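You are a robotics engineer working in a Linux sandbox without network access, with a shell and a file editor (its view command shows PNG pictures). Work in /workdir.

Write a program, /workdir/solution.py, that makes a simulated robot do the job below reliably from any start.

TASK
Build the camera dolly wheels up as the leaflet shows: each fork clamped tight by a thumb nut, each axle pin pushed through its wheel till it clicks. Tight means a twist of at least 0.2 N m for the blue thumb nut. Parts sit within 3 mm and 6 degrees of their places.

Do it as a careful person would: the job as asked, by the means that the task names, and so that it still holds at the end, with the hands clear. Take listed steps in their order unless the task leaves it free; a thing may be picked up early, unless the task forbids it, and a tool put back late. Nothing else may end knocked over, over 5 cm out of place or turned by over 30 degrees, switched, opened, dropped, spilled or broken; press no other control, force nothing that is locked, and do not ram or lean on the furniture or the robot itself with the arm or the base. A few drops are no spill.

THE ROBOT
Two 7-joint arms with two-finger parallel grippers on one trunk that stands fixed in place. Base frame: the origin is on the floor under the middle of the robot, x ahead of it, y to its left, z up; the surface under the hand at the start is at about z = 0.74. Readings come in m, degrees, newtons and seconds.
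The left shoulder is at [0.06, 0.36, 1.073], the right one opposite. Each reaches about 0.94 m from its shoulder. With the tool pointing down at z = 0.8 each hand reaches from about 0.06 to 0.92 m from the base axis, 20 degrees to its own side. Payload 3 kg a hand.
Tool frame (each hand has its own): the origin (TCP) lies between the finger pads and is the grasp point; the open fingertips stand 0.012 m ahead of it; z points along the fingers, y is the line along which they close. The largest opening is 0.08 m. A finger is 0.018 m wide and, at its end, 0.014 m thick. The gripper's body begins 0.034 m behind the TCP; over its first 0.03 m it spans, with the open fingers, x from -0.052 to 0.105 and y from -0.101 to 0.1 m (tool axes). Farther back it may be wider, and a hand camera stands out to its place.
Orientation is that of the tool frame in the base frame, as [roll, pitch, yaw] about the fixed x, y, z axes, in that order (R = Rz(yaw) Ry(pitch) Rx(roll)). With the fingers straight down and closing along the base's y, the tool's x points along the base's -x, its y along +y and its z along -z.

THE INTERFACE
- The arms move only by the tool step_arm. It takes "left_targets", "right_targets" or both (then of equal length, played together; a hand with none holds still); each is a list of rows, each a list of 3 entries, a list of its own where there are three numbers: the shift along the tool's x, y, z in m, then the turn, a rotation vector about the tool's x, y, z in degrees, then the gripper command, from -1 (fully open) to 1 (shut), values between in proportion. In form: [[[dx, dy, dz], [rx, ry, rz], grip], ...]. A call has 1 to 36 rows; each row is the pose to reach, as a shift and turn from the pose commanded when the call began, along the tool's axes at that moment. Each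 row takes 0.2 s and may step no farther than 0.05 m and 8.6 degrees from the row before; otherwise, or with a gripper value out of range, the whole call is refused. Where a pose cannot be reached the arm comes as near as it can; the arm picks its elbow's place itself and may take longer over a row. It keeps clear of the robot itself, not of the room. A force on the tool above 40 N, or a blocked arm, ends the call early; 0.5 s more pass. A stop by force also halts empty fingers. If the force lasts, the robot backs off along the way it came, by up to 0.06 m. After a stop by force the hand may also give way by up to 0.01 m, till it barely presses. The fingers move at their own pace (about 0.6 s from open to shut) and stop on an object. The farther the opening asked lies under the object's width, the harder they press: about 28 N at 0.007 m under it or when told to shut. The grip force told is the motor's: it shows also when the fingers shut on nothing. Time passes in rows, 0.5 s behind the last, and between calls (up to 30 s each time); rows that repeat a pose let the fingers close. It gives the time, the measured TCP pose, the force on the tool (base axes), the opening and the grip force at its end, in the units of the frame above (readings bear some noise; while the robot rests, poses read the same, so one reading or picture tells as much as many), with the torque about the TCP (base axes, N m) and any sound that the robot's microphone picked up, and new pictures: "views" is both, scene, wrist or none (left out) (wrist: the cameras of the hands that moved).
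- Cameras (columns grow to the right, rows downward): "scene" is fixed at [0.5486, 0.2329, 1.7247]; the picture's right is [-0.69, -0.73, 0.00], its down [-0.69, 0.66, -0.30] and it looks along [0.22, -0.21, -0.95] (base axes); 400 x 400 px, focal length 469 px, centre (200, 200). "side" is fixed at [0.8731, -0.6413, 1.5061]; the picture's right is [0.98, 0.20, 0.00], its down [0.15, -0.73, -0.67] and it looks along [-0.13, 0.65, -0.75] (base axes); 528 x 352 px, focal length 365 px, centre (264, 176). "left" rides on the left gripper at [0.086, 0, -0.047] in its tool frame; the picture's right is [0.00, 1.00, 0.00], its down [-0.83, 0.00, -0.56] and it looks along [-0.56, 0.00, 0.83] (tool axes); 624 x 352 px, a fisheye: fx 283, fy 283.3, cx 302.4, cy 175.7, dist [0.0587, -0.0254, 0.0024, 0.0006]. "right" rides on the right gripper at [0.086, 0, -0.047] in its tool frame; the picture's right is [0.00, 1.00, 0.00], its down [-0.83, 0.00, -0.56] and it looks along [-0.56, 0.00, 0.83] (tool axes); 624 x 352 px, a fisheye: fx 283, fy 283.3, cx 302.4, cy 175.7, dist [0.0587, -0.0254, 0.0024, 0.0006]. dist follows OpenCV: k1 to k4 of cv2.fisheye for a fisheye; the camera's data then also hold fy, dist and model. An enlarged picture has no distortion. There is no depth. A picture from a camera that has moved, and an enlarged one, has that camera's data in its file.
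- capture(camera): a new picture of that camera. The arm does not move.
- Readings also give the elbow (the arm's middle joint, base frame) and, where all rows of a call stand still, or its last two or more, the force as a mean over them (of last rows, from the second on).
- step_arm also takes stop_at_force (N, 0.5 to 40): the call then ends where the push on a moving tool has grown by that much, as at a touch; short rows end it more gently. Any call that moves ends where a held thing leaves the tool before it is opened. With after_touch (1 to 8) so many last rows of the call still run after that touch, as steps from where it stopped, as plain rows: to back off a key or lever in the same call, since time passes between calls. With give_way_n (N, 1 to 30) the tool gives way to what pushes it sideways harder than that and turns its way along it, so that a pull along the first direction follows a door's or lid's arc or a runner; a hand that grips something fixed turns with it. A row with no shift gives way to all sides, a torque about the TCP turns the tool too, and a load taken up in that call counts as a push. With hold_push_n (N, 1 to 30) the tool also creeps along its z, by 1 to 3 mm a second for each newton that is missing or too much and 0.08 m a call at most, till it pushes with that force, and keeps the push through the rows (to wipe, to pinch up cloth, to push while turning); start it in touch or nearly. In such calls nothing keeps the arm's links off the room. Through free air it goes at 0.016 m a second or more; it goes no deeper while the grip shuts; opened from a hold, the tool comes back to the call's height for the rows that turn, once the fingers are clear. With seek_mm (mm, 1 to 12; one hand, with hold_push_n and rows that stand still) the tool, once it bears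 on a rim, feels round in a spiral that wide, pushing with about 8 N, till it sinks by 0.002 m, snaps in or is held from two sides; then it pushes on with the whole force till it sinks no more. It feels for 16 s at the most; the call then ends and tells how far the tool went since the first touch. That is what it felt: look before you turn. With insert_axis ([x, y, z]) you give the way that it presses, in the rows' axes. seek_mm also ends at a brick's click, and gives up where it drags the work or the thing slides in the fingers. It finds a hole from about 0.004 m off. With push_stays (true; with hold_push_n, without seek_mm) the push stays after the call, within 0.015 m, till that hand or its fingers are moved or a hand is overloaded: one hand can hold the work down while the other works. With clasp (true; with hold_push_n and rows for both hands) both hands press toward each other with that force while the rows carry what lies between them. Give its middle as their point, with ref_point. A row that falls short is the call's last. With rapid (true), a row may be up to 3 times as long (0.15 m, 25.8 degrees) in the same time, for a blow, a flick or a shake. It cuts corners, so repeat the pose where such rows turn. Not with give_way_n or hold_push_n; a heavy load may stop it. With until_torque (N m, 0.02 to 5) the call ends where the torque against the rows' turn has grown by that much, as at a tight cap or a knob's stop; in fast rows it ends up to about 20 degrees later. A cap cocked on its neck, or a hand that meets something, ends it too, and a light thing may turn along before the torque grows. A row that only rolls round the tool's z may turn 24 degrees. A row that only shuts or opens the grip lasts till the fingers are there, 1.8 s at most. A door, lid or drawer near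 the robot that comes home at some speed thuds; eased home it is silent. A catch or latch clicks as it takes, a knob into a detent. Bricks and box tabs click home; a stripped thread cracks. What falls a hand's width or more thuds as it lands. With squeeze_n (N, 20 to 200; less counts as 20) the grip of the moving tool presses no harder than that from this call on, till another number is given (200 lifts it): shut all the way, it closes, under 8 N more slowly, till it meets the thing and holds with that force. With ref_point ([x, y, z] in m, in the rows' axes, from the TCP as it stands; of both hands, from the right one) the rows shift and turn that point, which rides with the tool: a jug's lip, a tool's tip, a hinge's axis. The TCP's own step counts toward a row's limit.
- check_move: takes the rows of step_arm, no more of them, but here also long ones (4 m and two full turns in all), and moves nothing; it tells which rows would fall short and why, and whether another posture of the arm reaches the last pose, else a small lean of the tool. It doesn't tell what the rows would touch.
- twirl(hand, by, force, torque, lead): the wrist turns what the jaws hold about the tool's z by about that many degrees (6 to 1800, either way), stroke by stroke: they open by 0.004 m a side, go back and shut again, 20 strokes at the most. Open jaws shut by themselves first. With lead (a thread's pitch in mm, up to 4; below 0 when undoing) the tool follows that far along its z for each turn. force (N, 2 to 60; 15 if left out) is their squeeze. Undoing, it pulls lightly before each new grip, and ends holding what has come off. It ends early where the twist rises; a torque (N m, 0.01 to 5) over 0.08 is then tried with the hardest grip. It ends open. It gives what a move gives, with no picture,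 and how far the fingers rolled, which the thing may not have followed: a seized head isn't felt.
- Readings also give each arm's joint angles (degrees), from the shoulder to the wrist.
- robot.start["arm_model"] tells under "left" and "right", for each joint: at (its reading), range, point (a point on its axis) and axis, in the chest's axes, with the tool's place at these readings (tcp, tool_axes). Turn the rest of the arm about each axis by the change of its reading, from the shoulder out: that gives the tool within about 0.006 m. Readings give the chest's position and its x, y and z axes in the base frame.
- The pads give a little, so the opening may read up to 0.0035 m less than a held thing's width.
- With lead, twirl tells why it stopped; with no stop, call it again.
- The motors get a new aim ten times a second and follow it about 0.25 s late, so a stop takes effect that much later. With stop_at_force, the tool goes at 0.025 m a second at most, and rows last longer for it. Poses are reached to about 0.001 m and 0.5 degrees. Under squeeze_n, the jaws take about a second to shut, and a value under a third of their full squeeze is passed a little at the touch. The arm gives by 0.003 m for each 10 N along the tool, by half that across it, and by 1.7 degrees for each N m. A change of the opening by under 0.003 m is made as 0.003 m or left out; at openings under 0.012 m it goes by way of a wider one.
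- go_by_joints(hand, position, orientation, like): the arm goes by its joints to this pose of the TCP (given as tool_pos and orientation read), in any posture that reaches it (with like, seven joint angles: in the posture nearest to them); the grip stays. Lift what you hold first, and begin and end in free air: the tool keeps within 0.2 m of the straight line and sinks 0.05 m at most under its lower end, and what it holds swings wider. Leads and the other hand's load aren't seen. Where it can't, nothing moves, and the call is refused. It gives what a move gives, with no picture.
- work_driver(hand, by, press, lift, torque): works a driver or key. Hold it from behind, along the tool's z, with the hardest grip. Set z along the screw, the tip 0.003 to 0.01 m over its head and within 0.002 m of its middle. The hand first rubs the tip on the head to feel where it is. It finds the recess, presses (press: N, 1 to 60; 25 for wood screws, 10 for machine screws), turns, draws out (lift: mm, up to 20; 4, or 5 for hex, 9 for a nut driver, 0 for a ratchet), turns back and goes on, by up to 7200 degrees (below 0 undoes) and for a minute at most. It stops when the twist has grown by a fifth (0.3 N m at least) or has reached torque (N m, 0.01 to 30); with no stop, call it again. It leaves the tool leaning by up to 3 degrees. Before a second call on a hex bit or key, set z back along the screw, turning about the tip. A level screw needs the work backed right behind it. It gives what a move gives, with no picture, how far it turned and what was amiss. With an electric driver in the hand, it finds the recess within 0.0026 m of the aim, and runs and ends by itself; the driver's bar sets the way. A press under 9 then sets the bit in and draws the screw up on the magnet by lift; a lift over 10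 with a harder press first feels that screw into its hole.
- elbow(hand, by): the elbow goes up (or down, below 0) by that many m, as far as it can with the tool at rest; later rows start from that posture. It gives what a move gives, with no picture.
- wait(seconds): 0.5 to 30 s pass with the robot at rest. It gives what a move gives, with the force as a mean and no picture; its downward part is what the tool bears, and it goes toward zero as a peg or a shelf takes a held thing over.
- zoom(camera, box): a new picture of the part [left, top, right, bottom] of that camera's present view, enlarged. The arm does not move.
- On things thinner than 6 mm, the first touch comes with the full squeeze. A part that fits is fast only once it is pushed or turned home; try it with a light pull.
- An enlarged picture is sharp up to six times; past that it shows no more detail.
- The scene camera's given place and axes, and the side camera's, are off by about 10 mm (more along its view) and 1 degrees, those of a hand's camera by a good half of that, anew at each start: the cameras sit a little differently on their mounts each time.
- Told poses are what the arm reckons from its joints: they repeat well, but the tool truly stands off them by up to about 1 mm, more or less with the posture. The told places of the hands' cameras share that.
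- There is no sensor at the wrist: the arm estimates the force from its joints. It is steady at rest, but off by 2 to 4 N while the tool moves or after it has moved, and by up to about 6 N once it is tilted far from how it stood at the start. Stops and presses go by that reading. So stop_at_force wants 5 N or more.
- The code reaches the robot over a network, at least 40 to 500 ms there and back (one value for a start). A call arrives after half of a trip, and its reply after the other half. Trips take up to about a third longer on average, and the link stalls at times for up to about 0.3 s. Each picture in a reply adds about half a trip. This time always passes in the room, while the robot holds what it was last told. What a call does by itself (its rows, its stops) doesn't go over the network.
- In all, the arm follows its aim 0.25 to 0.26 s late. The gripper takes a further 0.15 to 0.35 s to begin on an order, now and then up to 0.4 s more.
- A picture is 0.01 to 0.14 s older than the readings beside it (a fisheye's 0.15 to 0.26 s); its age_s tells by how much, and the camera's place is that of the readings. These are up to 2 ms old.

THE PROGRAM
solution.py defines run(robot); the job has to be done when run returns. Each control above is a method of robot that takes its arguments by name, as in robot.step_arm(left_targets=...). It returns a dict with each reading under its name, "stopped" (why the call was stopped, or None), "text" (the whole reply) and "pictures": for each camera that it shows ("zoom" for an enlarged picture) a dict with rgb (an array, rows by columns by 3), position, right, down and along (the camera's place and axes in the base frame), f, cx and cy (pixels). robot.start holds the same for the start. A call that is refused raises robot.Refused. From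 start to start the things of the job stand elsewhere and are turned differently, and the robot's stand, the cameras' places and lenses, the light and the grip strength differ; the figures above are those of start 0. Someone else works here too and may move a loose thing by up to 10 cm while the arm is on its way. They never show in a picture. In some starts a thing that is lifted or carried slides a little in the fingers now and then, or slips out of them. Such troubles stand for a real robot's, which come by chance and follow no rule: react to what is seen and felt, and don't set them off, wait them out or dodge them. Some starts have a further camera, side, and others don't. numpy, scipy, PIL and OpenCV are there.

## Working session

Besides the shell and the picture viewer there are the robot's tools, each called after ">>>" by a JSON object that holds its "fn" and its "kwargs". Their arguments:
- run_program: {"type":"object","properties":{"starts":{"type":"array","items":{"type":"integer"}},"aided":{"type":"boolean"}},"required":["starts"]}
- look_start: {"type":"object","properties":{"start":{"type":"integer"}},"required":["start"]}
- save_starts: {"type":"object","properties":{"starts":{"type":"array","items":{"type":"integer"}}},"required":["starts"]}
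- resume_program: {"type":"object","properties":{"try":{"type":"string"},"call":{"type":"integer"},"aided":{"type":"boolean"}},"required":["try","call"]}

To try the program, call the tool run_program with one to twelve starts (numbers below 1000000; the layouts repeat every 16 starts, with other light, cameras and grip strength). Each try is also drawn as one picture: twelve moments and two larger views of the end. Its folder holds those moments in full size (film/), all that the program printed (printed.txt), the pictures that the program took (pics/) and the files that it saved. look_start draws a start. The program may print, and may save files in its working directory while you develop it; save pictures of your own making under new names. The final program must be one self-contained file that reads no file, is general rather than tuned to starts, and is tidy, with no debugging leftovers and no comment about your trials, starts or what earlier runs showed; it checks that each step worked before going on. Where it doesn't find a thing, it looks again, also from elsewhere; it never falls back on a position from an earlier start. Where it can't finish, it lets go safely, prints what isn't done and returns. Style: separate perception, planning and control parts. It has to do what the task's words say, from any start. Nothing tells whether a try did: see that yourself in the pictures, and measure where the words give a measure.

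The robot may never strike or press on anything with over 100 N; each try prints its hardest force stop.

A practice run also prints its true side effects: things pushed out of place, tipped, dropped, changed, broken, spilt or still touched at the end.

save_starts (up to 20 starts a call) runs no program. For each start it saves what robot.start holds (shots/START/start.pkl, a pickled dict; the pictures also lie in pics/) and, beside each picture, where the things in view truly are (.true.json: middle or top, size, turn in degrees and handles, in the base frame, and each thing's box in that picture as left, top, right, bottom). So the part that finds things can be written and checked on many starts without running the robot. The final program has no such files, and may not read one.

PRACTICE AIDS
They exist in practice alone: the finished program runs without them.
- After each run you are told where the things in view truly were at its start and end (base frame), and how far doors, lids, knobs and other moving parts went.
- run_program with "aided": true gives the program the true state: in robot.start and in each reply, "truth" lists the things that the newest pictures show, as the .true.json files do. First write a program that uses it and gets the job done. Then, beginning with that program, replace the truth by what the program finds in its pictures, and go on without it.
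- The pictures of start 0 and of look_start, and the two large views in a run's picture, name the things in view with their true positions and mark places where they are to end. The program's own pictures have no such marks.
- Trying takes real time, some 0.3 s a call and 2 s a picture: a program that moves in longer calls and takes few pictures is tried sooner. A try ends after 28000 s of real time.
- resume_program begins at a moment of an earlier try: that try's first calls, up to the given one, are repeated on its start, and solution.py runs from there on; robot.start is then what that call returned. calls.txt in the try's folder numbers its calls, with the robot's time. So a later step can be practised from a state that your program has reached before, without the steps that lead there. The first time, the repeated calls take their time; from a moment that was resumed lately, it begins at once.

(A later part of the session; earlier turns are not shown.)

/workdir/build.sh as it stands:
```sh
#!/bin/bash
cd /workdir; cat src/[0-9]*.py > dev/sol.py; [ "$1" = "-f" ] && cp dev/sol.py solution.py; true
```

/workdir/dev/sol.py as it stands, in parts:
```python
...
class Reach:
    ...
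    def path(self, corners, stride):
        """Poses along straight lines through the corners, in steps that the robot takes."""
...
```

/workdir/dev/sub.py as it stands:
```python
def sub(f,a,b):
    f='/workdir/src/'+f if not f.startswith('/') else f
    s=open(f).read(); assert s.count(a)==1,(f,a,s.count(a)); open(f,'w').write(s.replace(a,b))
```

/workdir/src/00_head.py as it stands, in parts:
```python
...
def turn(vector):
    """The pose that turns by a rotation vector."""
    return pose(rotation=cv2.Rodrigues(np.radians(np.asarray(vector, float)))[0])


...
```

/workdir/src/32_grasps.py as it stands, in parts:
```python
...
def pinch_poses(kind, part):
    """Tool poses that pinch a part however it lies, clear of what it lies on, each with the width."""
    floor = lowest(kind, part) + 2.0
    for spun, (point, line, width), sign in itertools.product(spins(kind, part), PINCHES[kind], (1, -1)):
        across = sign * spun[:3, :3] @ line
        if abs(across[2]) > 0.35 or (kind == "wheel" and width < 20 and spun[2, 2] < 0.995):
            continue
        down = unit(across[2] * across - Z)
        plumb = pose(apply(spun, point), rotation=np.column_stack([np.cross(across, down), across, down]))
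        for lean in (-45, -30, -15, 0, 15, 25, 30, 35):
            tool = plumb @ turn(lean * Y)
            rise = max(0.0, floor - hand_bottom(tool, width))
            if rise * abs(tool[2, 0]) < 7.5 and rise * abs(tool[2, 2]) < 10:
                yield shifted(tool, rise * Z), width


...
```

```bash
cd /workdir && cat src/60_job.py; cat dev/harness.py dev/wrapper.py dev/replay.py dev/pv.py dev/dry.py /tmp/t.py lg.sh
```

```text
# ----------------------------------------------------------------------------------------------
# The job: handling
# ----------------------------------------------------------------------------------------------

HOVER_CHANGES = ((0, 0, 0), (-6, 14, -8), (6, -14, -16), (0, 0, -25))
THREAD_PITCH = 1.25
ADVANCE_PER_TURN = 1.05
NUT_GRIP_Z = 21.0
NUT_SQUEEZE_N = 35
TIGHT_NM = 0.22


class Fitter:
    """Takes parts up and mounts them."""

    def __init__(self, lookout):
        self.lookout, self.bench = lookout, lookout.bench

    @contextmanager
    def trying(self, tool):
        """Remembers a pose of the hand if it leads to a mishap, so that another is chosen next."""
        try:
            yield
        except Mishap:
            self.bench.failed_poses.append(tool)
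            raise

    def hover_over(self, arm, grasp):
        self.lookout.use(arm).preshape(grasp.width + GAPE)
        with self.trying(grasp.tool):
            arm.travel(grasp.tool @ pose(-LOOK_HEIGHT * Z))

    def grab(self, arm, tool, width, name):
        """Goes down round a thing and shuts the fingers on it."""
        arm.move(tool @ pose(-28 * Z))
        if arm.feel(tool) > 3 and arm.feel(tool) > 3:
            raise Mishap(f"the fingers met something on the way to a {name}")
        arm.jaws(0)
        if abs(arm.width - width) > 4:
            raise Mishap(f"the fingers missed a {name}")

    def take(self, arm, kind, part, choices):
        """Takes a loose part up by the best of the grasps that a function lists for its pose."""
        grasp = cheapest(choices(part))
        for _ in range(3):
            self.hover_over(arm, grasp)
            part = self.lookout.refind(arm, kind, part)
            planned, grasp = grasp, cheapest(choices(part))
            if not grasp:
                raise Mishap(f"a {kind} cannot be grasped as it lies")
            if within(planned.tool, grasp.tool, 10.0, 20.0):
                break
        else:
            self.hover_over(arm, grasp)
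        with self.trying(grasp.tool):
            self.grab(arm, grasp.tool, grasp.width, kind)
        self.bench.forget(kind, part)
        arm.load = Load(kind, grasp.grip, grasp.width)
        arm.lift(32)

    def lay_down(self, arm):
        """Lays the held part on a free spot of the table."""
        bench, kind = self.bench, arm.load.kind
        users = [own_arm(bench.deck, site, self.lookout.arms) for site in bench.sites if kind not in site.parts]
        place = spare_place(bench, arm, users or [arm])
        if not place:
            raise Mishap(f"there is no room to lay a {kind} down")
        with self.trying(place[1]):
            arm.travel(shifted(place[1], 25 * Z))
        arm.feel(shifted(place[1], -4 * Z))
        arm.let_go()

    def bring(self, arm, site):
        """Carries the held part near its site and looks at both; the tool's pose that would seat the part."""
        bench, kind = self.bench, arm.load.kind
        for attempt, change in enumerate(HOVER_CHANGES):
            placing = cheapest(placings(arm.reach, kind, bench.seat(site, kind), arm.load.grip))
            if not placing:
                raise Mishap(f"the {site.name} site is out of reach")
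            spin = pose(yaw=placing[1])
            arm.travel(bench.seat(site, kind) @ spin @ arm.load.grip @ pose(np.add(HOVERS[kind], change)))
            if self.lookout.locate_load_and_site(arm, site):
                tool = bench.seat(site, kind) @ spin @ arm.load.grip
                if lean_of(tool) > 12:
                    raise Mishap(f"the {kind} has swung in the fingers")
                return tool
            if attempt % 2 == 0:
                self.lookout.find_deck()
        if site.parts == ["fork"]:
            site.parts.pop()
        raise Mishap(f"the {site.name} site was not seen")

    def set_down(self, arm, site, rest, start, allowance, seek=False):
        """Lowers the held part from a height over where it is to rest till it bears there."""
        for _ in range(3):
            tool = shifted(self.bring(arm, site), rest * Z)
            arm.move(shifted(tool, (start + 6) * Z))
            arm.move(shifted(tool, start * Z))
            arm.feel(shifted(tool, -4 * Z))
            if seek and arm.tool[2, 3] - tool[2, 3] > allowance:
                arm.seek()
            if arm.tool[2, 3] - tool[2, 3] <= allowance:
                return
            arm.lift(tool[2, 3] + start + 6 - arm.tool[2, 3])
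        raise Mishap(f"the {arm.load.kind} does not go into its seat at the {site.name} site")

    def place_fork(self, arm, site):
        self.set_down(arm, site, 0, STUD_HEIGHT + 2, 1.8, seek=True)

    def finish_fork(self, arm, site):
        step = np.abs(self.lookout.inspect(arm, site, "fork"))
        if step[2] > 2 or step[3:5].max() > 2.5 or step[:2].max() > 6 or step[5] > 6:
            raise Mishap(f"the fork is not seated at the {site.name} site")

    def place_nut(self, arm, site):
        """Sets the nut on its stud and starts it on the thread."""
        self.set_down(arm, site, STUD_HEIGHT - NUT_SEAT_Z, 3, 1.8)
        stud, start = pose(self.bench.seat(site)[:3, 3]), shifted(arm.tool, -1.5 * Z)
        turns = [pose(-THREAD_PITCH * angle / 360 * Z, -angle) for angle in np.arange(0, max(arm.roll_left(1), 1), 7.5)]
        arm.follow([stud @ step @ inverse(stud) @ start for step in turns])

    def finish_nut(self, arm, site):
        tight = False
        for _ in range(5):
            height = self.lookout.inspect(arm, site, "nut")[2]
            if tight and height < 1.0:
                return
            tight = self.run_nut_down(arm, site, height)
        raise Mishap(f"the nut at the {site.name} site does not get tight")

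    def run_nut_down(self, arm, site, height):
        """Turns a nut down from a height over its seat till the pads slip on it; whether it is tight then."""
        place = apply(self.bench.seat(site, "nut"), NUT_GRIP_Z * Z)
        tool = tool_pose(place, arm.reach.middle_heading(pose(place)) + ROLL_SPAN - 5)
        opening, due = WIDTHS["nut"] + 7.5, 360 * (max(height, 0) / ADVANCE_PER_TURN + 0.4)
        arm.preshape(opening + 1)
        arm.travel(tool @ pose(-32 * Z))
        arm.jaws(opening + 1, squeeze_n=NUT_SQUEEZE_N)
        self.grab(arm, tool, WIDTHS["nut"], "nut")
        while due > 0:
            angle = arm.roll_left(1)
            arm.screw(angle, 1.0)
            due -= max(angle, 90)
            arm.jaws(opening)
            arm.screw(-arm.roll_left(-1) if due > 0 else -120, -1.0)
            if due > 0:
                arm.jaws(0)
                if abs(arm.width - WIDTHS["nut"]) > 4:
                    raise Mishap("the fingers lost a nut")
        arm.jaws(opening, squeeze_n=200)
        tight = arm.tighten(TIGHT_NM)
        arm.lift(40)
        return tight

    def place_wheel(self, arm, site):
        self.set_down(arm, site, 0, FORK_TOP + WHEEL_RADIUS - AXLE_Z + 2, 5)

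    def finish_wheel(self, arm, site):
        if np.abs(self.lookout.inspect(arm, site, "wheel")[:3]).max() > 3:
            raise Mishap(f"the wheel does not lie in its fork at the {site.name} site")

    def place_pin(self, arm, site):
        """Pushes the pin into fork and wheel from outside, as far as it slides freely."""
        for _ in range(3):
            tool, outward = self.bring(arm, site), self.bench.seat(site)[:3, 0]
            start = shifted(tool, (PIN_SHAFT + 10) * outward)
            arm.move(shifted(start, 45 * Z), start)
            arm.move(shifted(tool, (PIN_SHAFT + 3) * outward))
            arm.feel(shifted(tool, (PIN_SHAFT - 22) * outward), 15)
            if self.lookout.pin_depth(arm, site) >= 8:
                return
            arm.move(start, shifted(start, 45 * Z), stride=15.0)
        raise Mishap(f"the pin does not go into the fork at the {site.name} site")

    def finish_pin(self, arm, site):
        for _ in range(4):
            proud = self.lookout.inspect(arm, site, "pin")[0]
            if proud < 1.0:
                return
            self.squeeze_pin(arm, site, proud)
        raise Mishap(f"the pin at the {site.name} site does not click home")

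    def squeeze_pin(self, arm, site, proud):
        """Presses a pin home between one finger on its head and one behind the fork."""
        seat = self.bench.seat(site)
        heading = 90 * np.sign(wrapped(heading_of(arm.tool) - yaw_of(seat)))
        tool = seat @ tool_pose(((WALLS[0] + WALLS[-1] + PIN_HEAD + proud) / 2, 0, AXLE_Z + 16), heading)
        arm.jaws(FULL_OPENING, squeeze_n=200)
        arm.move(shifted(tool, 25 * Z))
        if arm.feel(tool) > 3 and arm.feel(tool) > 3:
            raise Mishap("the fingers met something on the way to a pin")
        arm.preshape(0)
        arm.follow([shifted(arm.tool, -share * proud / 2 * seat[:3, 0]) for share in (0, 0, 0.3, 0.6, 1, 1, 1, 1)])
        arm.jaws(0)
        arm.let_go()

    def draw_deck(self, pull):
        """Pulls the deck over the table by one of its studs or forks."""
        bench, arm, site = self.bench, self.lookout.use(pull.arm), pull.site
        arm.preshape(pull.width + GAPE + 3)
        arm.travel(bench.seat(site) @ pull.grip @ pose(-LOOK_HEIGHT * Z))
        if not self.lookout.locate_site(arm.look(apply(bench.seat(site), (25, 0, 10)), 75), site):
            raise Mishap("the deck is no longer where it was")
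        self.grab(arm, bench.seat(site) @ pull.grip, pull.width, "stud")
        arm.move(shifted(arm.tool, pull.shift + 2 * unit(pull.shift)), stride=10.0)
        bench.deck = dragged(bench.deck, site, pull.shift)[-1]
        arm.let_go()
        self.lookout.find_deck()


# ----------------------------------------------------------------------------------------------
# The job: the leaflet's steps in order
# ----------------------------------------------------------------------------------------------

PATIENCE = 16


class Job:
    def __init__(self, robot):
        self.arms = [Arm(robot, side) for side in ("left", "right")]
        self.bench = Bench()
        self.lookout = Lookout(self.arms, self.bench)
        self.fitter = Fitter(self.lookout)
        self.spots = [np.array([750.0, 0.0, TABLE_Z])]

    def note_spots(self):
        """Notes where the hand in use has just been, as the likeliest places of a part that goes missing."""
        here, before = (tool[:3, 3] for tool in (self.lookout.active.tool, self.lookout.active.came_from))
        self.spots = [here + min(50, np.linalg.norm(before - here)) * unit(before - here), here, (here + before) / 2]

    def mount(self, arm, kind, part, site):
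        def choices(frame):
            return grasps_for(self.bench, arm.reach, kind, site, mounting_grasps(self.bench, arm.reach, kind, frame))

        self.fitter.take(arm, kind, part, choices)
        getattr(self.fitter, "place_" + kind)(arm, site)
        arm.let_go()
        self.finish(arm, kind, site)

    def finish(self, arm, kind, site):
        site.begun = False
        getattr(self.fitter, "finish_" + kind)(self.lookout.use(arm), site)
        site.parts.append(kind)

    def shift(self, kind, parts):
        """Lays one of these parts down again: upright, out of the way and within reach."""
        plan = next_shift(self.bench, self.arms, kind, parts)
        if not plan:
            raise Mishap(f"no {kind} can be grasped")
        _, arm, part = plan
        self.fitter.take(arm, kind, part, partial(any_grasps, self.bench, arm.reach, kind))
        self.fitter.lay_down(arm)
        self.note_spots()

    def make_way(self, kind):
        """Draws the deck nearer if no site that is due is within reach, else lays a part down better."""
        bench, arms = self.bench, self.arms
        if all(site_excess(bench.deck, site, own_arm(bench.deck, site, arms)) > -3 for site in bench.due(kind)):
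            pull = next_pull(bench, arms, kind)
            if not pull:
                raise Mishap("the deck cannot be drawn within reach")
            if pull.in_the_way:
                self.shift(pull.in_the_way[0][0], [pull.in_the_way[0][1]])
            else:
                self.fitter.draw_deck(pull)
        else:
            awkward = [part for part in bench.loose[kind]
                       if not any(mounting_grasps(bench, arm.reach, kind, part) for arm in arms)]
            self.shift(kind, awkward or bench.loose[kind])

    def advance(self):
        """Does the one thing that is next; false if a part is nowhere to be found."""
        bench = self.bench
        for kind in filter(bench.lacks, STEPS):
            return self.lookout.search(kind, self.spots) or self.lookout.search(kind, self.spots)
        kind = next(filter(bench.due, STEPS))
        begun = [site for site in bench.due(kind) if site.begun]
        move = None if begun else next_move(bench, self.arms, kind, self.lookout.active)
        if begun:
            self.finish(own_arm(bench.deck, begun[0], self.arms), kind, begun[0])
        elif move:
            self.mount(move[1], kind, *move[2:])
        else:
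            self.make_way(kind)
        return True

    def free_hand(self):
        """Lays down or lets go what the hand in use holds, and raises it."""
        arm = self.lookout.active
        if arm.load:
            arm.lift(max(0.0, CLEAR_Z + arm.hang(arm.tool) - arm.tool[2, 3]))
            self.fitter.lay_down(arm)
            self.note_spots()
        elif arm.squeeze > 5 and arm.width > 4:
            arm.let_go()
        elif arm.tool[2, 3] < CLEAR_Z + 20:
            arm.move(arm.tool @ pose(-30 * Z), stride=15.0)

    def build(self):
        """Works through the steps for as long as it gets on."""
        shaken, most, idle = False, 0, 0
        while any(map(self.bench.due, STEPS)) and idle < PATIENCE:
            try:
                if shaken:
                    self.free_hand()
                    self.lookout.find_deck()
                shaken = False
                if not self.advance():
                    return
            except Mishap as mishap:
                print(f"Looking again: {mishap}.")
                if not shaken:
                    self.note_spots()
                shaken = True
            count = len(self.bench.mounted())
            most, idle = max(most, count), 0 if count > most else idle + 1

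    def withdraw(self):
        for action in (self.free_hand, self.lookout.active.park):
            try:
                action()
            except Mishap as mishap:
                print(f"While withdrawing, {mishap}.")


def run(robot):
    job = Job(robot)
    try:
        job.lookout.survey()
        job.build()
    except Mishap as mishap:
        print(f"Giving up: {mishap}.")
    job.withdraw()
    for site in job.bench.sites:
        missing = [kind for kind in STEPS if kind not in site.parts]
        if missing:
            print(f"Not done at the {site.name} site: {', '.join(missing)}.")
"""Development wrapper: logs calls, fits and overlays of the program in dev/sol.py."""
import sys,time,pickle,os,traceback; sys.path.insert(0,'/workdir/dev'); sys.path.insert(0,'/workdir')
import numpy as np, cv2
np.set_printoptions(precision=1,suppress=True,linewidth=200)
def install(S, robot):
    from pv import draw
    log=open('log.txt','w'); st=dict(t=0,n=0,pic=0,t0=time.time()); recs=[]
    def L(*a): print('%6.1f #%d'%(st['t'],st['n']),*a,file=log,flush=True)
    class R:
        start=robot.start; Refused=robot.Refused
        def __getattr__(s,name):
            f=getattr(robot,name)
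            def call(**kw):
                r=f(**kw); st['n']+=1; st['t']=r.get('time_s',st['t'])
                if 'truth' in r: st['truth']=r['truth']
                if name!='zoom':
                    h='left' if 'left_targets' in kw or kw.get('hand')=='left' else 'right'; rows=kw.get(h+'_targets',[])
                    extra=[l for l in r['text'].split('\n') if not l.startswith(('right_','left_','chest','time_s'))]
                    L('   ',name,h[0],len(rows),{k:v for k,v in kw.items() if k not in('views','left_targets','right_targets')} or '',np.array(r[h+'_tool_pos'])*1000,'hd %.1f'%((r[h+'_orientation'][2])%360-180),'F',r[h+'_force'],'Tz',r[h+'_wrist_torque'][2],'w %.1f/%.0f'%(r[h+'_width']*1000,r[h+'_grasp_force']),'j7',r[h+'_joint angles'][6],r['stopped'] or '',extra or '')
                return r
            return call
    os.makedirs('ov',exist_ok=True)
    look=S.Arm.look
    def look2(s,*a,**k):
        v=look(s,*a,**k); st['pic']+=1; v.idx=st['pic']; v.items=[]; v.mount=s.mount; v.width=s.width
        cv2.imwrite('ov/%03d.png'%v.idx,v.rgb[...,::-1]); L('look',v.idx); return v
    S.Arm.look=look2
    def wrap(name):
        f=getattr(S,name)
        def g(view,kind,*a,**k):
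            t=time.time(); r=f(view,kind,*a,**k)
            if name=='detect':
                L(name,view.idx,kind,'%.1fs'%(time.time()-t),' '.join('%.2f%s/%d'%(s,S.middle(kind,x)[:2],S.yaw_of(x)) for s,x in r)); new=[x for s,x in r if s>.3]
            elif name=='along_its_way':
                L(name,view.idx,kind,'%.2f'%r[0],r[1]); new=[S.nudged(a[0],r[1])]
            else:
                L(name,view.idx,kind,'%.2f'%r[0],S.difference(a[0],r[1]),'at',r[1][:3,3],'%.1f'%S.yaw_of(r[1]),'col %.2f'%S.coloured_share(view,kind,r[1])); new=[r[1]]
            recs.append(dict(name=name,idx=view.idx,kind=kind,args=a,kw=k,result=r,lens={k:v for k,v in view.lens.items() if k!='rgb'},tool=view.tool,camera=view.camera,width=view.width,
                blockers=[([k for k,s in S.SHAPES.items() if s is sh][0],fr) for sh,fr in view.blockers[1:]]))
            im=draw(view,[(S.SHAPES[kind],x) for x in new],base=getattr(view,'im',None),first=len(view.items)); view.items+=new; view.im=im
            cv2.imwrite('ov/%03d.jpg'%view.idx,im[...,::-1]); return r
        setattr(S,name,g)
    for n in('detect','relocate','held_pose','along_its_way'): wrap(n)
    sm=S.solve_mount
    def sm2(x):
        r=sm(x); L('mount',np.round(S.difference(S.NOMINAL_MOUNT,r[0]),2).tolist(),'%.2f'%r[2]); return r
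    S.solve_mount=sm2
    def trace(name):
        f=getattr(S.Job,name)
        def g(s,*a,**k):
            L('==',name,*[getattr(x,'side',getattr(x,'name',x if isinstance(x,(str,int,float)) or (isinstance(x,np.ndarray) and x.ndim==1) else '')) for x in a])
            st['job']=s
            try: return f(s,*a,**k)
            except S.Mishap as e: L('!!',name,e); raise
        setattr(S.Job,name,g)
    for n in dir(S.Job):
        if not n.startswith('_') and n not in('use','stroke','wind_back','release','park','locate_site'): trace(n)
    def done():
        L('END real %.0fs pics %d'%(time.time()-st['t0'],st['pic'])); pickle.dump(recs,open('recs.pkl','wb'))
    return R(),done
def go(robot,main=None):
    import sol as S
    r,done=install(S,robot)
    try: (main or S.run)(r)
    finally: done()
import sys; sys.path.insert(0,'/workdir/dev')
import harness
def run(robot): harness.go(robot)
from pv import *
import glob
def load(run):
    d=glob.glob('/workdir/runs/%s*'%run)[0]
    return d,pickle.load(open(d+'/recs.pkl','rb'))
def view_of(d,r,blockers=True):
    pic=dict(r['lens']); pic['rgb']=np.ascontiguousarray(cv2.imread(d+'/ov/%03d.png'%r['idx'])[...,::-1])
    v=View(pic,r['tool'],inverse(r['tool'])@r['camera'],r['width'])
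    if blockers: v.blockers+=[(SHAPES[k],f) for k,f in r['blockers']]
    return v
import sys,pickle,importlib; sys.path.insert(0,'/workdir'); sys.path.insert(0,'/workdir/dev')
import numpy as np, cv2
import sol as S
from sol import *
from mont import mont
np.set_printoptions(precision=1 if 'harness' in sys.modules else 2,suppress=True,linewidth=170)
def toolof(read,h):
    return pose(np.array(read[h+'_tool_pos'])*1000,rotation=Rotation.from_euler('xyz',read[h+'_orientation'],degrees=True).as_matrix())
def views(run,mount,idx=None):
    L=pickle.load(open('/workdir/runs/%s/log.pkl'%run,'rb'))
    return [View(e['pic'],toolof(e['read'],e['cam']),mount,e['read'][e['cam']+'_width']*1000) for k,e in enumerate(L) if idx is None or k in idx]
def draw(view,items,up=1,base=None,first=0):
    im=np.ascontiguousarray(view.rgb.copy() if base is None else base)
    if up>1: im=cv2.resize(im,None,fx=up,fy=up,interpolation=cv2.INTER_CUBIC)
    for k,(shape,frame) in enumerate(items,first):
        _,px,n=view.outline(shape,frame)
        for p,m in zip(px,n):
            p=(p+0.5)*up-0.5; t=np.array([-m[1],m[0]])*3
            cv2.line(im,tuple(np.rint((p-t)*16).astype(int)),tuple(np.rint((p+t)*16).astype(int)),[(255,0,255),(0,255,255),(255,255,0)][k%3],1,cv2.LINE_AA,4)
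    return im
M0=nudged(NOMINAL_MOUNT,np.array([7.3,3.4,-3.3,.11,-.26,-.34]))
"""Kinematic dry run of the planner on the 16 layouts."""
from t4 import *
class A:
    def __init__(s,side): s.side=side; s.reach=Reach(1 if side=='left' else -1); s.load=None; s.tool=tool_pose((650,0,850),0)
def bench_of(k):
    T=layout(k); b=Bench(); get=lambda n:[t for t in T if n in t['name']]
    C=lambda t:1000*np.array(t['centre'])
    d=get('deck')[0]; b.deck=pose((*C(d)[:2],740),d['yaw']+180)
    for t in get('fork'): b.note('fork',pose((*C(t)[:2],740),t['yaw'])@pose((-28,0,0)))
    for t in get('nut'): b.note('nut',pose((*C(t)[:2],740)))
    W=get('dolly wheel')
    for t in W: b.note('wheel',pose((*C(t)[:2],771),t['yaw']-90))
    for sign in(1,-1):
        y=[t['yaw']-90 for t in W if C(t)[1]*sign>0][0]; y=y if np.sin(np.radians(y))*sign>0 else y+180
        P=[C(t) for t in get('pin') if C(t)[1]*sign>0]
        if len(P)==1: P.append(P[0]+42*np.array([np.cos(np.radians(y+90)),np.sin(np.radians(y+90)),0]))
        for p in P: b.note('pin',pose((*p[:2],755.5),y)@pose((9,0,0)))
    return b
def dry(k,verbose=False):
    b=bench_of(k); arms=[A('left'),A('right')]; act=arms[1]; out=[]; t0=time.time(); worst=99
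    for _ in range(24):
        kind=next(filter(b.due,STEPS),None)
        if not kind: break
        m=next_move(b,arms,kind,act)
        if m:
            c,act,part,site=m
            g=cheapest(grasps_for(b,act.reach,kind,site,mounting_grasps(b,act.reach,kind,part)))
            room=clearance(g.tool,g.width,b.obstacles(part))
            own=own_arm(b.deck,site,arms) is act
            out.append('%s%s%s%s(r%d%s)'%(kind[0],act.side[0].upper(),site.name[0],'' if own else '!X',room,',l%d'%lean_of(g.tool) if lean_of(g.tool)>1 else ''))
            b.forget(kind,part); site.parts.append(kind)
        elif all(site_excess(b.deck,s,own_arm(b.deck,s,arms))>-3 for s in b.due(kind)):
            p=next_pull(b,arms,kind)
            if not p: out.append('NOPULL'); break
            decks=dragged(b.deck,p.site,p.shift)
            dep=max([intrusion(decks,apply(f,SHAPES[o].points),0) for o in('fork','nut') for f in b.loose[o]])
            b.deck=decks[-1]
            out.append('\n    PULL %s %s %s c%d -> %s/%d hit %d rack %d ex %s %s\n   '%(p.arm.side,p.site.name,p.shift[:2],p.cost,b.deck[:2,3].round(),yaw_of(b.deck),dep,intrusion(decks,b.rack_points(),0),[int(site_excess(b.deck,s,own_arm(b.deck,s,arms))) for s in b.sites],'WAY' if p.in_the_way else ''))
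        else: out.append('SHIFT'); break
    print(k,'%.0fs'%(time.time()-t0),' '.join(out))
if __name__=='__main__':
    for k in (list(map(int,sys.argv[1:])) or range(16)): dry(k)
import sys; sys.path.insert(0,'/workdir/dev')
from dry import *
b=bench_of(7); b.deck=pose((680,-29,740),90); a=A('left')
p=max((p for p in b.loose['pin'] if p[1,3]>0),key=lambda p:p[0,3]); print(p[:3,3],yaw_of(p))
for ang in np.arange(-15,15.1,2.5):
    t=p@turn(ang*X)@GRIPS['pin'][1]
    print(ang,[round(a.reach.excess(x),1) for x in(t,t@pose(-62*Z),shifted(t,32*Z))],round(hand_bottom(t,15)-lowest('pin',p),1),round(clearance(t,15,b.obstacles(p)),1),round(a.reach.roll(t)))
# righting plans
b=bench_of(0); b.deck=pose((680,-29,740),90)
for kind in STEPS:
  for roll,pitch in TILTS[kind]:
    if kind=='fork' and max(abs(roll),abs(pitch))<30: continue
    res=[]; t0=time.time()
    for yaw in(0,70,160,250):
        t=pose(yaw=yaw)@turn(pitch*Y)@turn(roll*X)@pose(np.negative(MIDDLES[kind])); part=pose((620,380,740-lowest(kind,t)))@t
        m=cheapest(mounting_grasps(b,a.reach,kind,part))
        if m: res.append('direct l%d'%lean_of(m.tool)); continue
        g=cheapest(righting_grasps(b,a.reach,kind,part))
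        if not g: res.append('NONE'); continue
        c,lean,h=laying(kind,g.grip,g.width); tool=tool_pose((0,0,h),0,lean); q=tool@inverse(g.grip)
        a.load=Load(kind,g.grip,g.width); a.tool=g.tool; sp=spare_place(b,a,[a])
        res.append('w%d l%d->%d tilt%d drop%.0f room%.0f %s'%(g.width,lean_of(g.tool),lean,tilt_of(kind,q),lowest(kind,q)-740,clearance(g.tool,g.width,apply(part,SHAPES[kind].points)),'' if sp else 'NOSPOT'))
    print(kind,roll,pitch,'%.1fs'%((time.time()-t0)/4),' | '.join(res))
#!/bin/bash
# lg.sh RUN from to : compact log
sed -n "${2:-1},${3:-9999}p" /workdir/runs/$1*/log.txt | sed -E 's/\["(left|right) joints allow[^"]*"\]//; s/"(left|right) joints allow[^"]*",? ?//; s/\{.stop_at_force.: ([0-9]+)\.?0?\}/sf\1/; s/step_arm //; s/stopped in row ([0-9]+) \((left|right) hand\): the force on the tool changed.*/TOUCH\1/; s/the commanded pose is now the measured one//; s/ +/ /g' | cut -c1-190
```

```bash
cd /workdir && ./build.sh && python3 /tmp/t.py | tail -32 | cut -c1-220
```

```text
5.0 [np.float64(42.6), np.float64(42.5), np.float64(39.2)] 1.5 0.0 -58
7.5 [np.float64(51.7), np.float64(54.5), np.float64(48.4)] 0.2 0.0 -58
10.0 [np.float64(61.0), np.float64(66.6), np.float64(57.8)] -1.0 0.0 -58
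12.5 [np.float64(70.4), np.float64(78.8), np.float64(67.3)] -2.1 0.0 -58
15.0 [np.float64(79.9), np.float64(91.1), np.float64(77.0)] -3.3 0.0 -58
fork 45 0 0.2s direct l45 | w30 l15->30 tilt0 drop0 room6  | direct l45 | w30 l0->-45 tilt0 drop0 room6 
fork -45 0 0.4s w30 l0->-45 tilt0 drop0 room6  | w30 l0->-45 tilt0 drop0 room6  | direct l45 | w30 l15->30 tilt0 drop0 room6 
fork 0 35 0.2s w38 l0->20 tilt15 drop0 room6  | direct l35 | direct l35 | direct l35
fork 0 -35 0.1s direct l35 | direct l35 | w38 l0->15 tilt20 drop0 room0  | direct l35
fork 90 0 0.5s w30 l35->35 tilt20 drop0 room6  | w30 l25->35 tilt30 drop0 room6  | w30 l30->-55 tilt5 drop-0 room6  | w30 l30->-55 tilt5 drop0 room6 
fork -90 0 0.5s w30 l30->-55 tilt5 drop-0 room6  | w30 l30->-55 tilt5 drop-0 room6  | w30 l30->-55 tilt5 drop-0 room6  | w30 l25->35 tilt30 drop-0 room6 
fork 0 90 0.6s w38 l15->-50 tilt25 drop0 room6  | w38 l30->-45 tilt15 drop0 room6  | w38 l30->-45 tilt15 drop0 room6  | w38 l30->-45 tilt15 drop0 room6 
fork 180 0 0.7s w38 l30->-55 tilt94 drop0 room6  | w38 l30->-55 tilt94 drop0 room6  | w38 l30->-55 tilt94 drop0 room6  | w38 l30->-55 tilt94 drop0 room6 
fork 180 -34 0.5s w38 l0->-55 tilt90 drop0 room6  | w38 l0->-55 tilt90 drop0 room6  | w38 l0->-55 tilt90 drop0 room6  | w38 l0->-55 tilt90 drop0 room6 
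nut 0 0 0.1s direct l0 | direct l0 | direct l0 | direct l0
nut 0 25 0.0s direct l25 | direct l25 | direct l25 | direct l25
nut 0 55 0.9s w25 l27->25 tilt4 drop0 room4  | w25 l30->-25 tilt0 drop0 room6  | w25 l30->-25 tilt0 drop0 room6  | w25 l30->-25 tilt0 drop0 room6 
nut 0 90 0.6s w25 l15->-45 tilt30 drop2 room6  | w25 l35->25 tilt30 drop1 room6  | w25 l15->-45 tilt30 drop2 room6  | w25 l15->-45 tilt30 drop2 room6 
nut 0 120 0.8s w25 l15->-45 tilt60 drop1 room6  | w25 l30->-45 tilt45 drop0 room6  | w25 l30->-45 tilt45 drop0 room6  | w25 l30->-45 tilt45 drop0 room6 
nut 0 155 1.0s w25 l15->-45 tilt95 drop1 room6  | w25 l35->25 tilt95 drop0 room6  | w25 l15->-45 tilt95 drop1 room6  | w25 l15->-45 tilt95 drop1 room6 
nut 0 180 2.0s w25 l15->-45 tilt119 drop0 room6  | w25 l15->-50 tilt114 drop1 room6  | w25 l15->-50 tilt114 drop1 room6  | w25 l15->-50 tilt114 drop1 room6 
wheel 0 0 0.0s direct l0 | direct l0 | direct l0 | direct l0
wheel 0 20 0.0s direct l20 | direct l20 | direct l20 | direct l20
wheel 0 45 1.0s w50 l15->30 tilt0 drop0 room6  | w50 l0->-45 tilt0 drop0 room6  | w50 l0->-45 tilt0 drop0 room6  | w50 l0->-45 tilt0 drop0 room6 
wheel 0 70 1.5s w50 l15->-55 tilt0 drop0 room6  | w50 l15->-55 tilt0 drop0 room6  | w50 l15->-55 tilt0 drop0 room6  | w50 l15->-55 tilt0 drop0 room6 
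wheel 0 90 2.3s w50 l15->-55 tilt20 drop0 room6  | w50 l15->-55 tilt20 drop0 room6  | w50 l15->-55 tilt20 drop0 room6  | w50 l15->-55 tilt20 drop0 room6 
pin 0 -50 1.4s w15 l0->-30 tilt20 drop0 room6  | w15 l0->-30 tilt20 drop0 room6  | w15 l15->15 tilt20 drop0 room6  | w15 l0->-30 tilt20 drop0 room6 
pin 0 -25 0.0s direct l25 | direct l25 | direct l25 | direct l25
pin 0 -5 0.0s direct l5 | direct l5 | direct l5 | direct l5
pin 0 15 0.0s direct l15 | direct l15 | direct l15 | direct l15
pin 0 45 1.0s w15 l27->20 tilt0 drop1 room4  | w15 l31->15 tilt0 drop0 room4  | w15 l18->-30 tilt0 drop2 room4  | w15 l31->15 tilt0 drop0 room4 
pin 0 90 2.3s w15 l35->25 tilt30 drop1 room3  | w15 l35->25 tilt30 drop1 room3  | w15 l35->25 tilt30 drop1 room3  | w15 l35->25 tilt30 drop1 room3 
```

```bash
cd /workdir && cat dev/sub.py && python3 - <<'E'
import sys; sys.path.insert(0,'dev')
from sub import sub
sub('32_grasps.py','''        for lean in (-45, -30, -15, 0, 15, 25, 30, 35):
            tool = plumb @ turn(lean * Y)''','''        for lean in (-50, -40, -30, -15, 0, 15, 25, 30, 35):
            tool = plumb @ turn(-lean * Y)''')
E
./build.sh && python3 /tmp/t.py | tail -27 | cut -c1-220
```

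```text
def sub(f,a,b):
    f='/workdir/src/'+f if not f.startswith('/') else f
    s=open(f).read(); assert s.count(a)==1,(f,a,s.count(a)); open(f,'w').write(s.replace(a,b))
fork 45 0 0.3s direct l45 | w30 l15->30 tilt0 drop0 room6  | direct l45 | w30 l0->-45 tilt0 drop0 room6 
fork -45 0 0.4s w30 l0->-45 tilt0 drop0 room6  | w30 l0->-45 tilt0 drop0 room6  | direct l45 | w30 l15->30 tilt0 drop0 room6 
fork 0 35 0.2s w38 l0->20 tilt15 drop0 room6  | direct l35 | direct l35 | direct l35
fork 0 -35 0.1s direct l35 | direct l35 | w38 l0->15 tilt20 drop0 room0  | direct l35
fork 90 0 0.5s w30 l50->30 tilt10 drop-0 room6  | w30 l15->35 tilt40 drop0 room6  | w30 l30->-55 tilt5 drop-0 room6  | w30 l30->-55 tilt5 drop0 room6 
fork -90 0 0.6s w30 l30->-55 tilt5 drop-0 room6  | w30 l30->-55 tilt5 drop-0 room6  | w30 l30->-55 tilt5 drop-0 room6  | w30 l15->35 tilt40 drop0 room6 
fork 0 90 0.8s w38 l25->-45 tilt20 drop0 room6  | w38 l30->-45 tilt15 drop0 room6  | w38 l30->-45 tilt15 drop0 room6  | w38 l30->-45 tilt15 drop0 room6 
fork 180 0 0.8s w38 l50->45 tilt85 drop0 room6  | w38 l50->45 tilt85 drop0 room6  | w38 l35->-55 tilt90 drop0 room6  | w38 l35->-55 tilt90 drop0 room6 
fork 180 -34 0.6s w38 l0->-55 tilt90 drop0 room6  | w38 l0->-55 tilt90 drop0 room6  | w38 l0->-55 tilt90 drop0 room6  | w38 l0->-55 tilt90 drop0 room6 
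nut 0 0 0.1s direct l0 | direct l0 | direct l0 | direct l0
nut 0 25 0.0s direct l25 | direct l25 | direct l25 | direct l25
nut 0 55 1.0s w25 l19->-35 tilt4 drop0 room4  | w25 l30->-25 tilt0 drop0 room6  | w25 l30->-25 tilt0 drop0 room6  | w25 l30->-25 tilt0 drop0 room6 
nut 0 90 0.6s w25 l25->-45 tilt20 drop3 room6  | w25 l25->-45 tilt20 drop3 room6  | w25 l25->-45 tilt20 drop3 room6  | w25 l50->25 tilt15 drop2 room6 
nut 0 120 0.9s w25 l25->-45 tilt50 drop2 room6  | w25 l30->-45 tilt45 drop0 room6  | w25 l30->-45 tilt45 drop0 room6  | w25 l30->-45 tilt45 drop0 room6 
nut 0 155 1.0s w25 l25->-45 tilt85 drop0 room5  | w25 l25->-45 tilt85 drop0 room5  | w25 l25->-45 tilt85 drop0 room5  | w25 l50->25 tilt80 drop0 room6 
nut 0 180 2.0s w25 l25->-45 tilt109 drop0 room6  | w25 l25->-45 tilt109 drop0 room6  | w25 l25->-45 tilt109 drop0 room6  | w25 l25->-45 tilt109 drop0 room6 
wheel 0 0 0.0s direct l0 | direct l0 | direct l0 | direct l0
wheel 0 20 0.0s direct l20 | direct l20 | direct l20 | direct l20
wheel 0 45 1.0s w50 l15->30 tilt0 drop0 room6  | w50 l0->-45 tilt0 drop0 room6  | w50 l0->-45 tilt0 drop0 room6  | w50 l0->-45 tilt0 drop0 room6 
wheel 0 70 1.4s w50 l15->-55 tilt0 drop0 room6  | w50 l15->-55 tilt0 drop0 room6  | w50 l15->-55 tilt0 drop0 room6  | w50 l15->-55 tilt0 drop0 room6 
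wheel 0 90 2.1s w50 l25->-55 tilt10 drop0 room6  | w50 l25->-55 tilt10 drop0 room6  | w50 l25->-55 tilt10 drop0 room6  | w50 l25->-55 tilt10 drop0 room6 
pin 0 -50 1.3s w15 l0->-30 tilt20 drop0 room6  | w15 l36->-5 tilt10 drop0 room5  | w15 l15->15 tilt20 drop0 room6  | w15 l36->-5 tilt10 drop0 room5 
pin 0 -25 0.0s direct l25 | direct l25 | direct l25 | direct l25
pin 0 -5 0.0s direct l5 | direct l5 | direct l5 | direct l5
pin 0 15 0.0s direct l15 | direct l15 | direct l15 | direct l15
pin 0 45 0.8s w15 l18->25 tilt5 drop0 room4  | w15 l31->15 tilt0 drop0 room4  | w15 l27->-20 tilt0 drop1 room4  | w15 l50->-5 tilt0 drop0 room6 
pin 0 90 2.2s w15 l40->25 tilt25 drop2 room5  | w15 l40->25 tilt25 drop2 room5  | w15 l40->25 tilt25 drop2 room5  | w15 l40->25 tilt25 drop2 room5 
```

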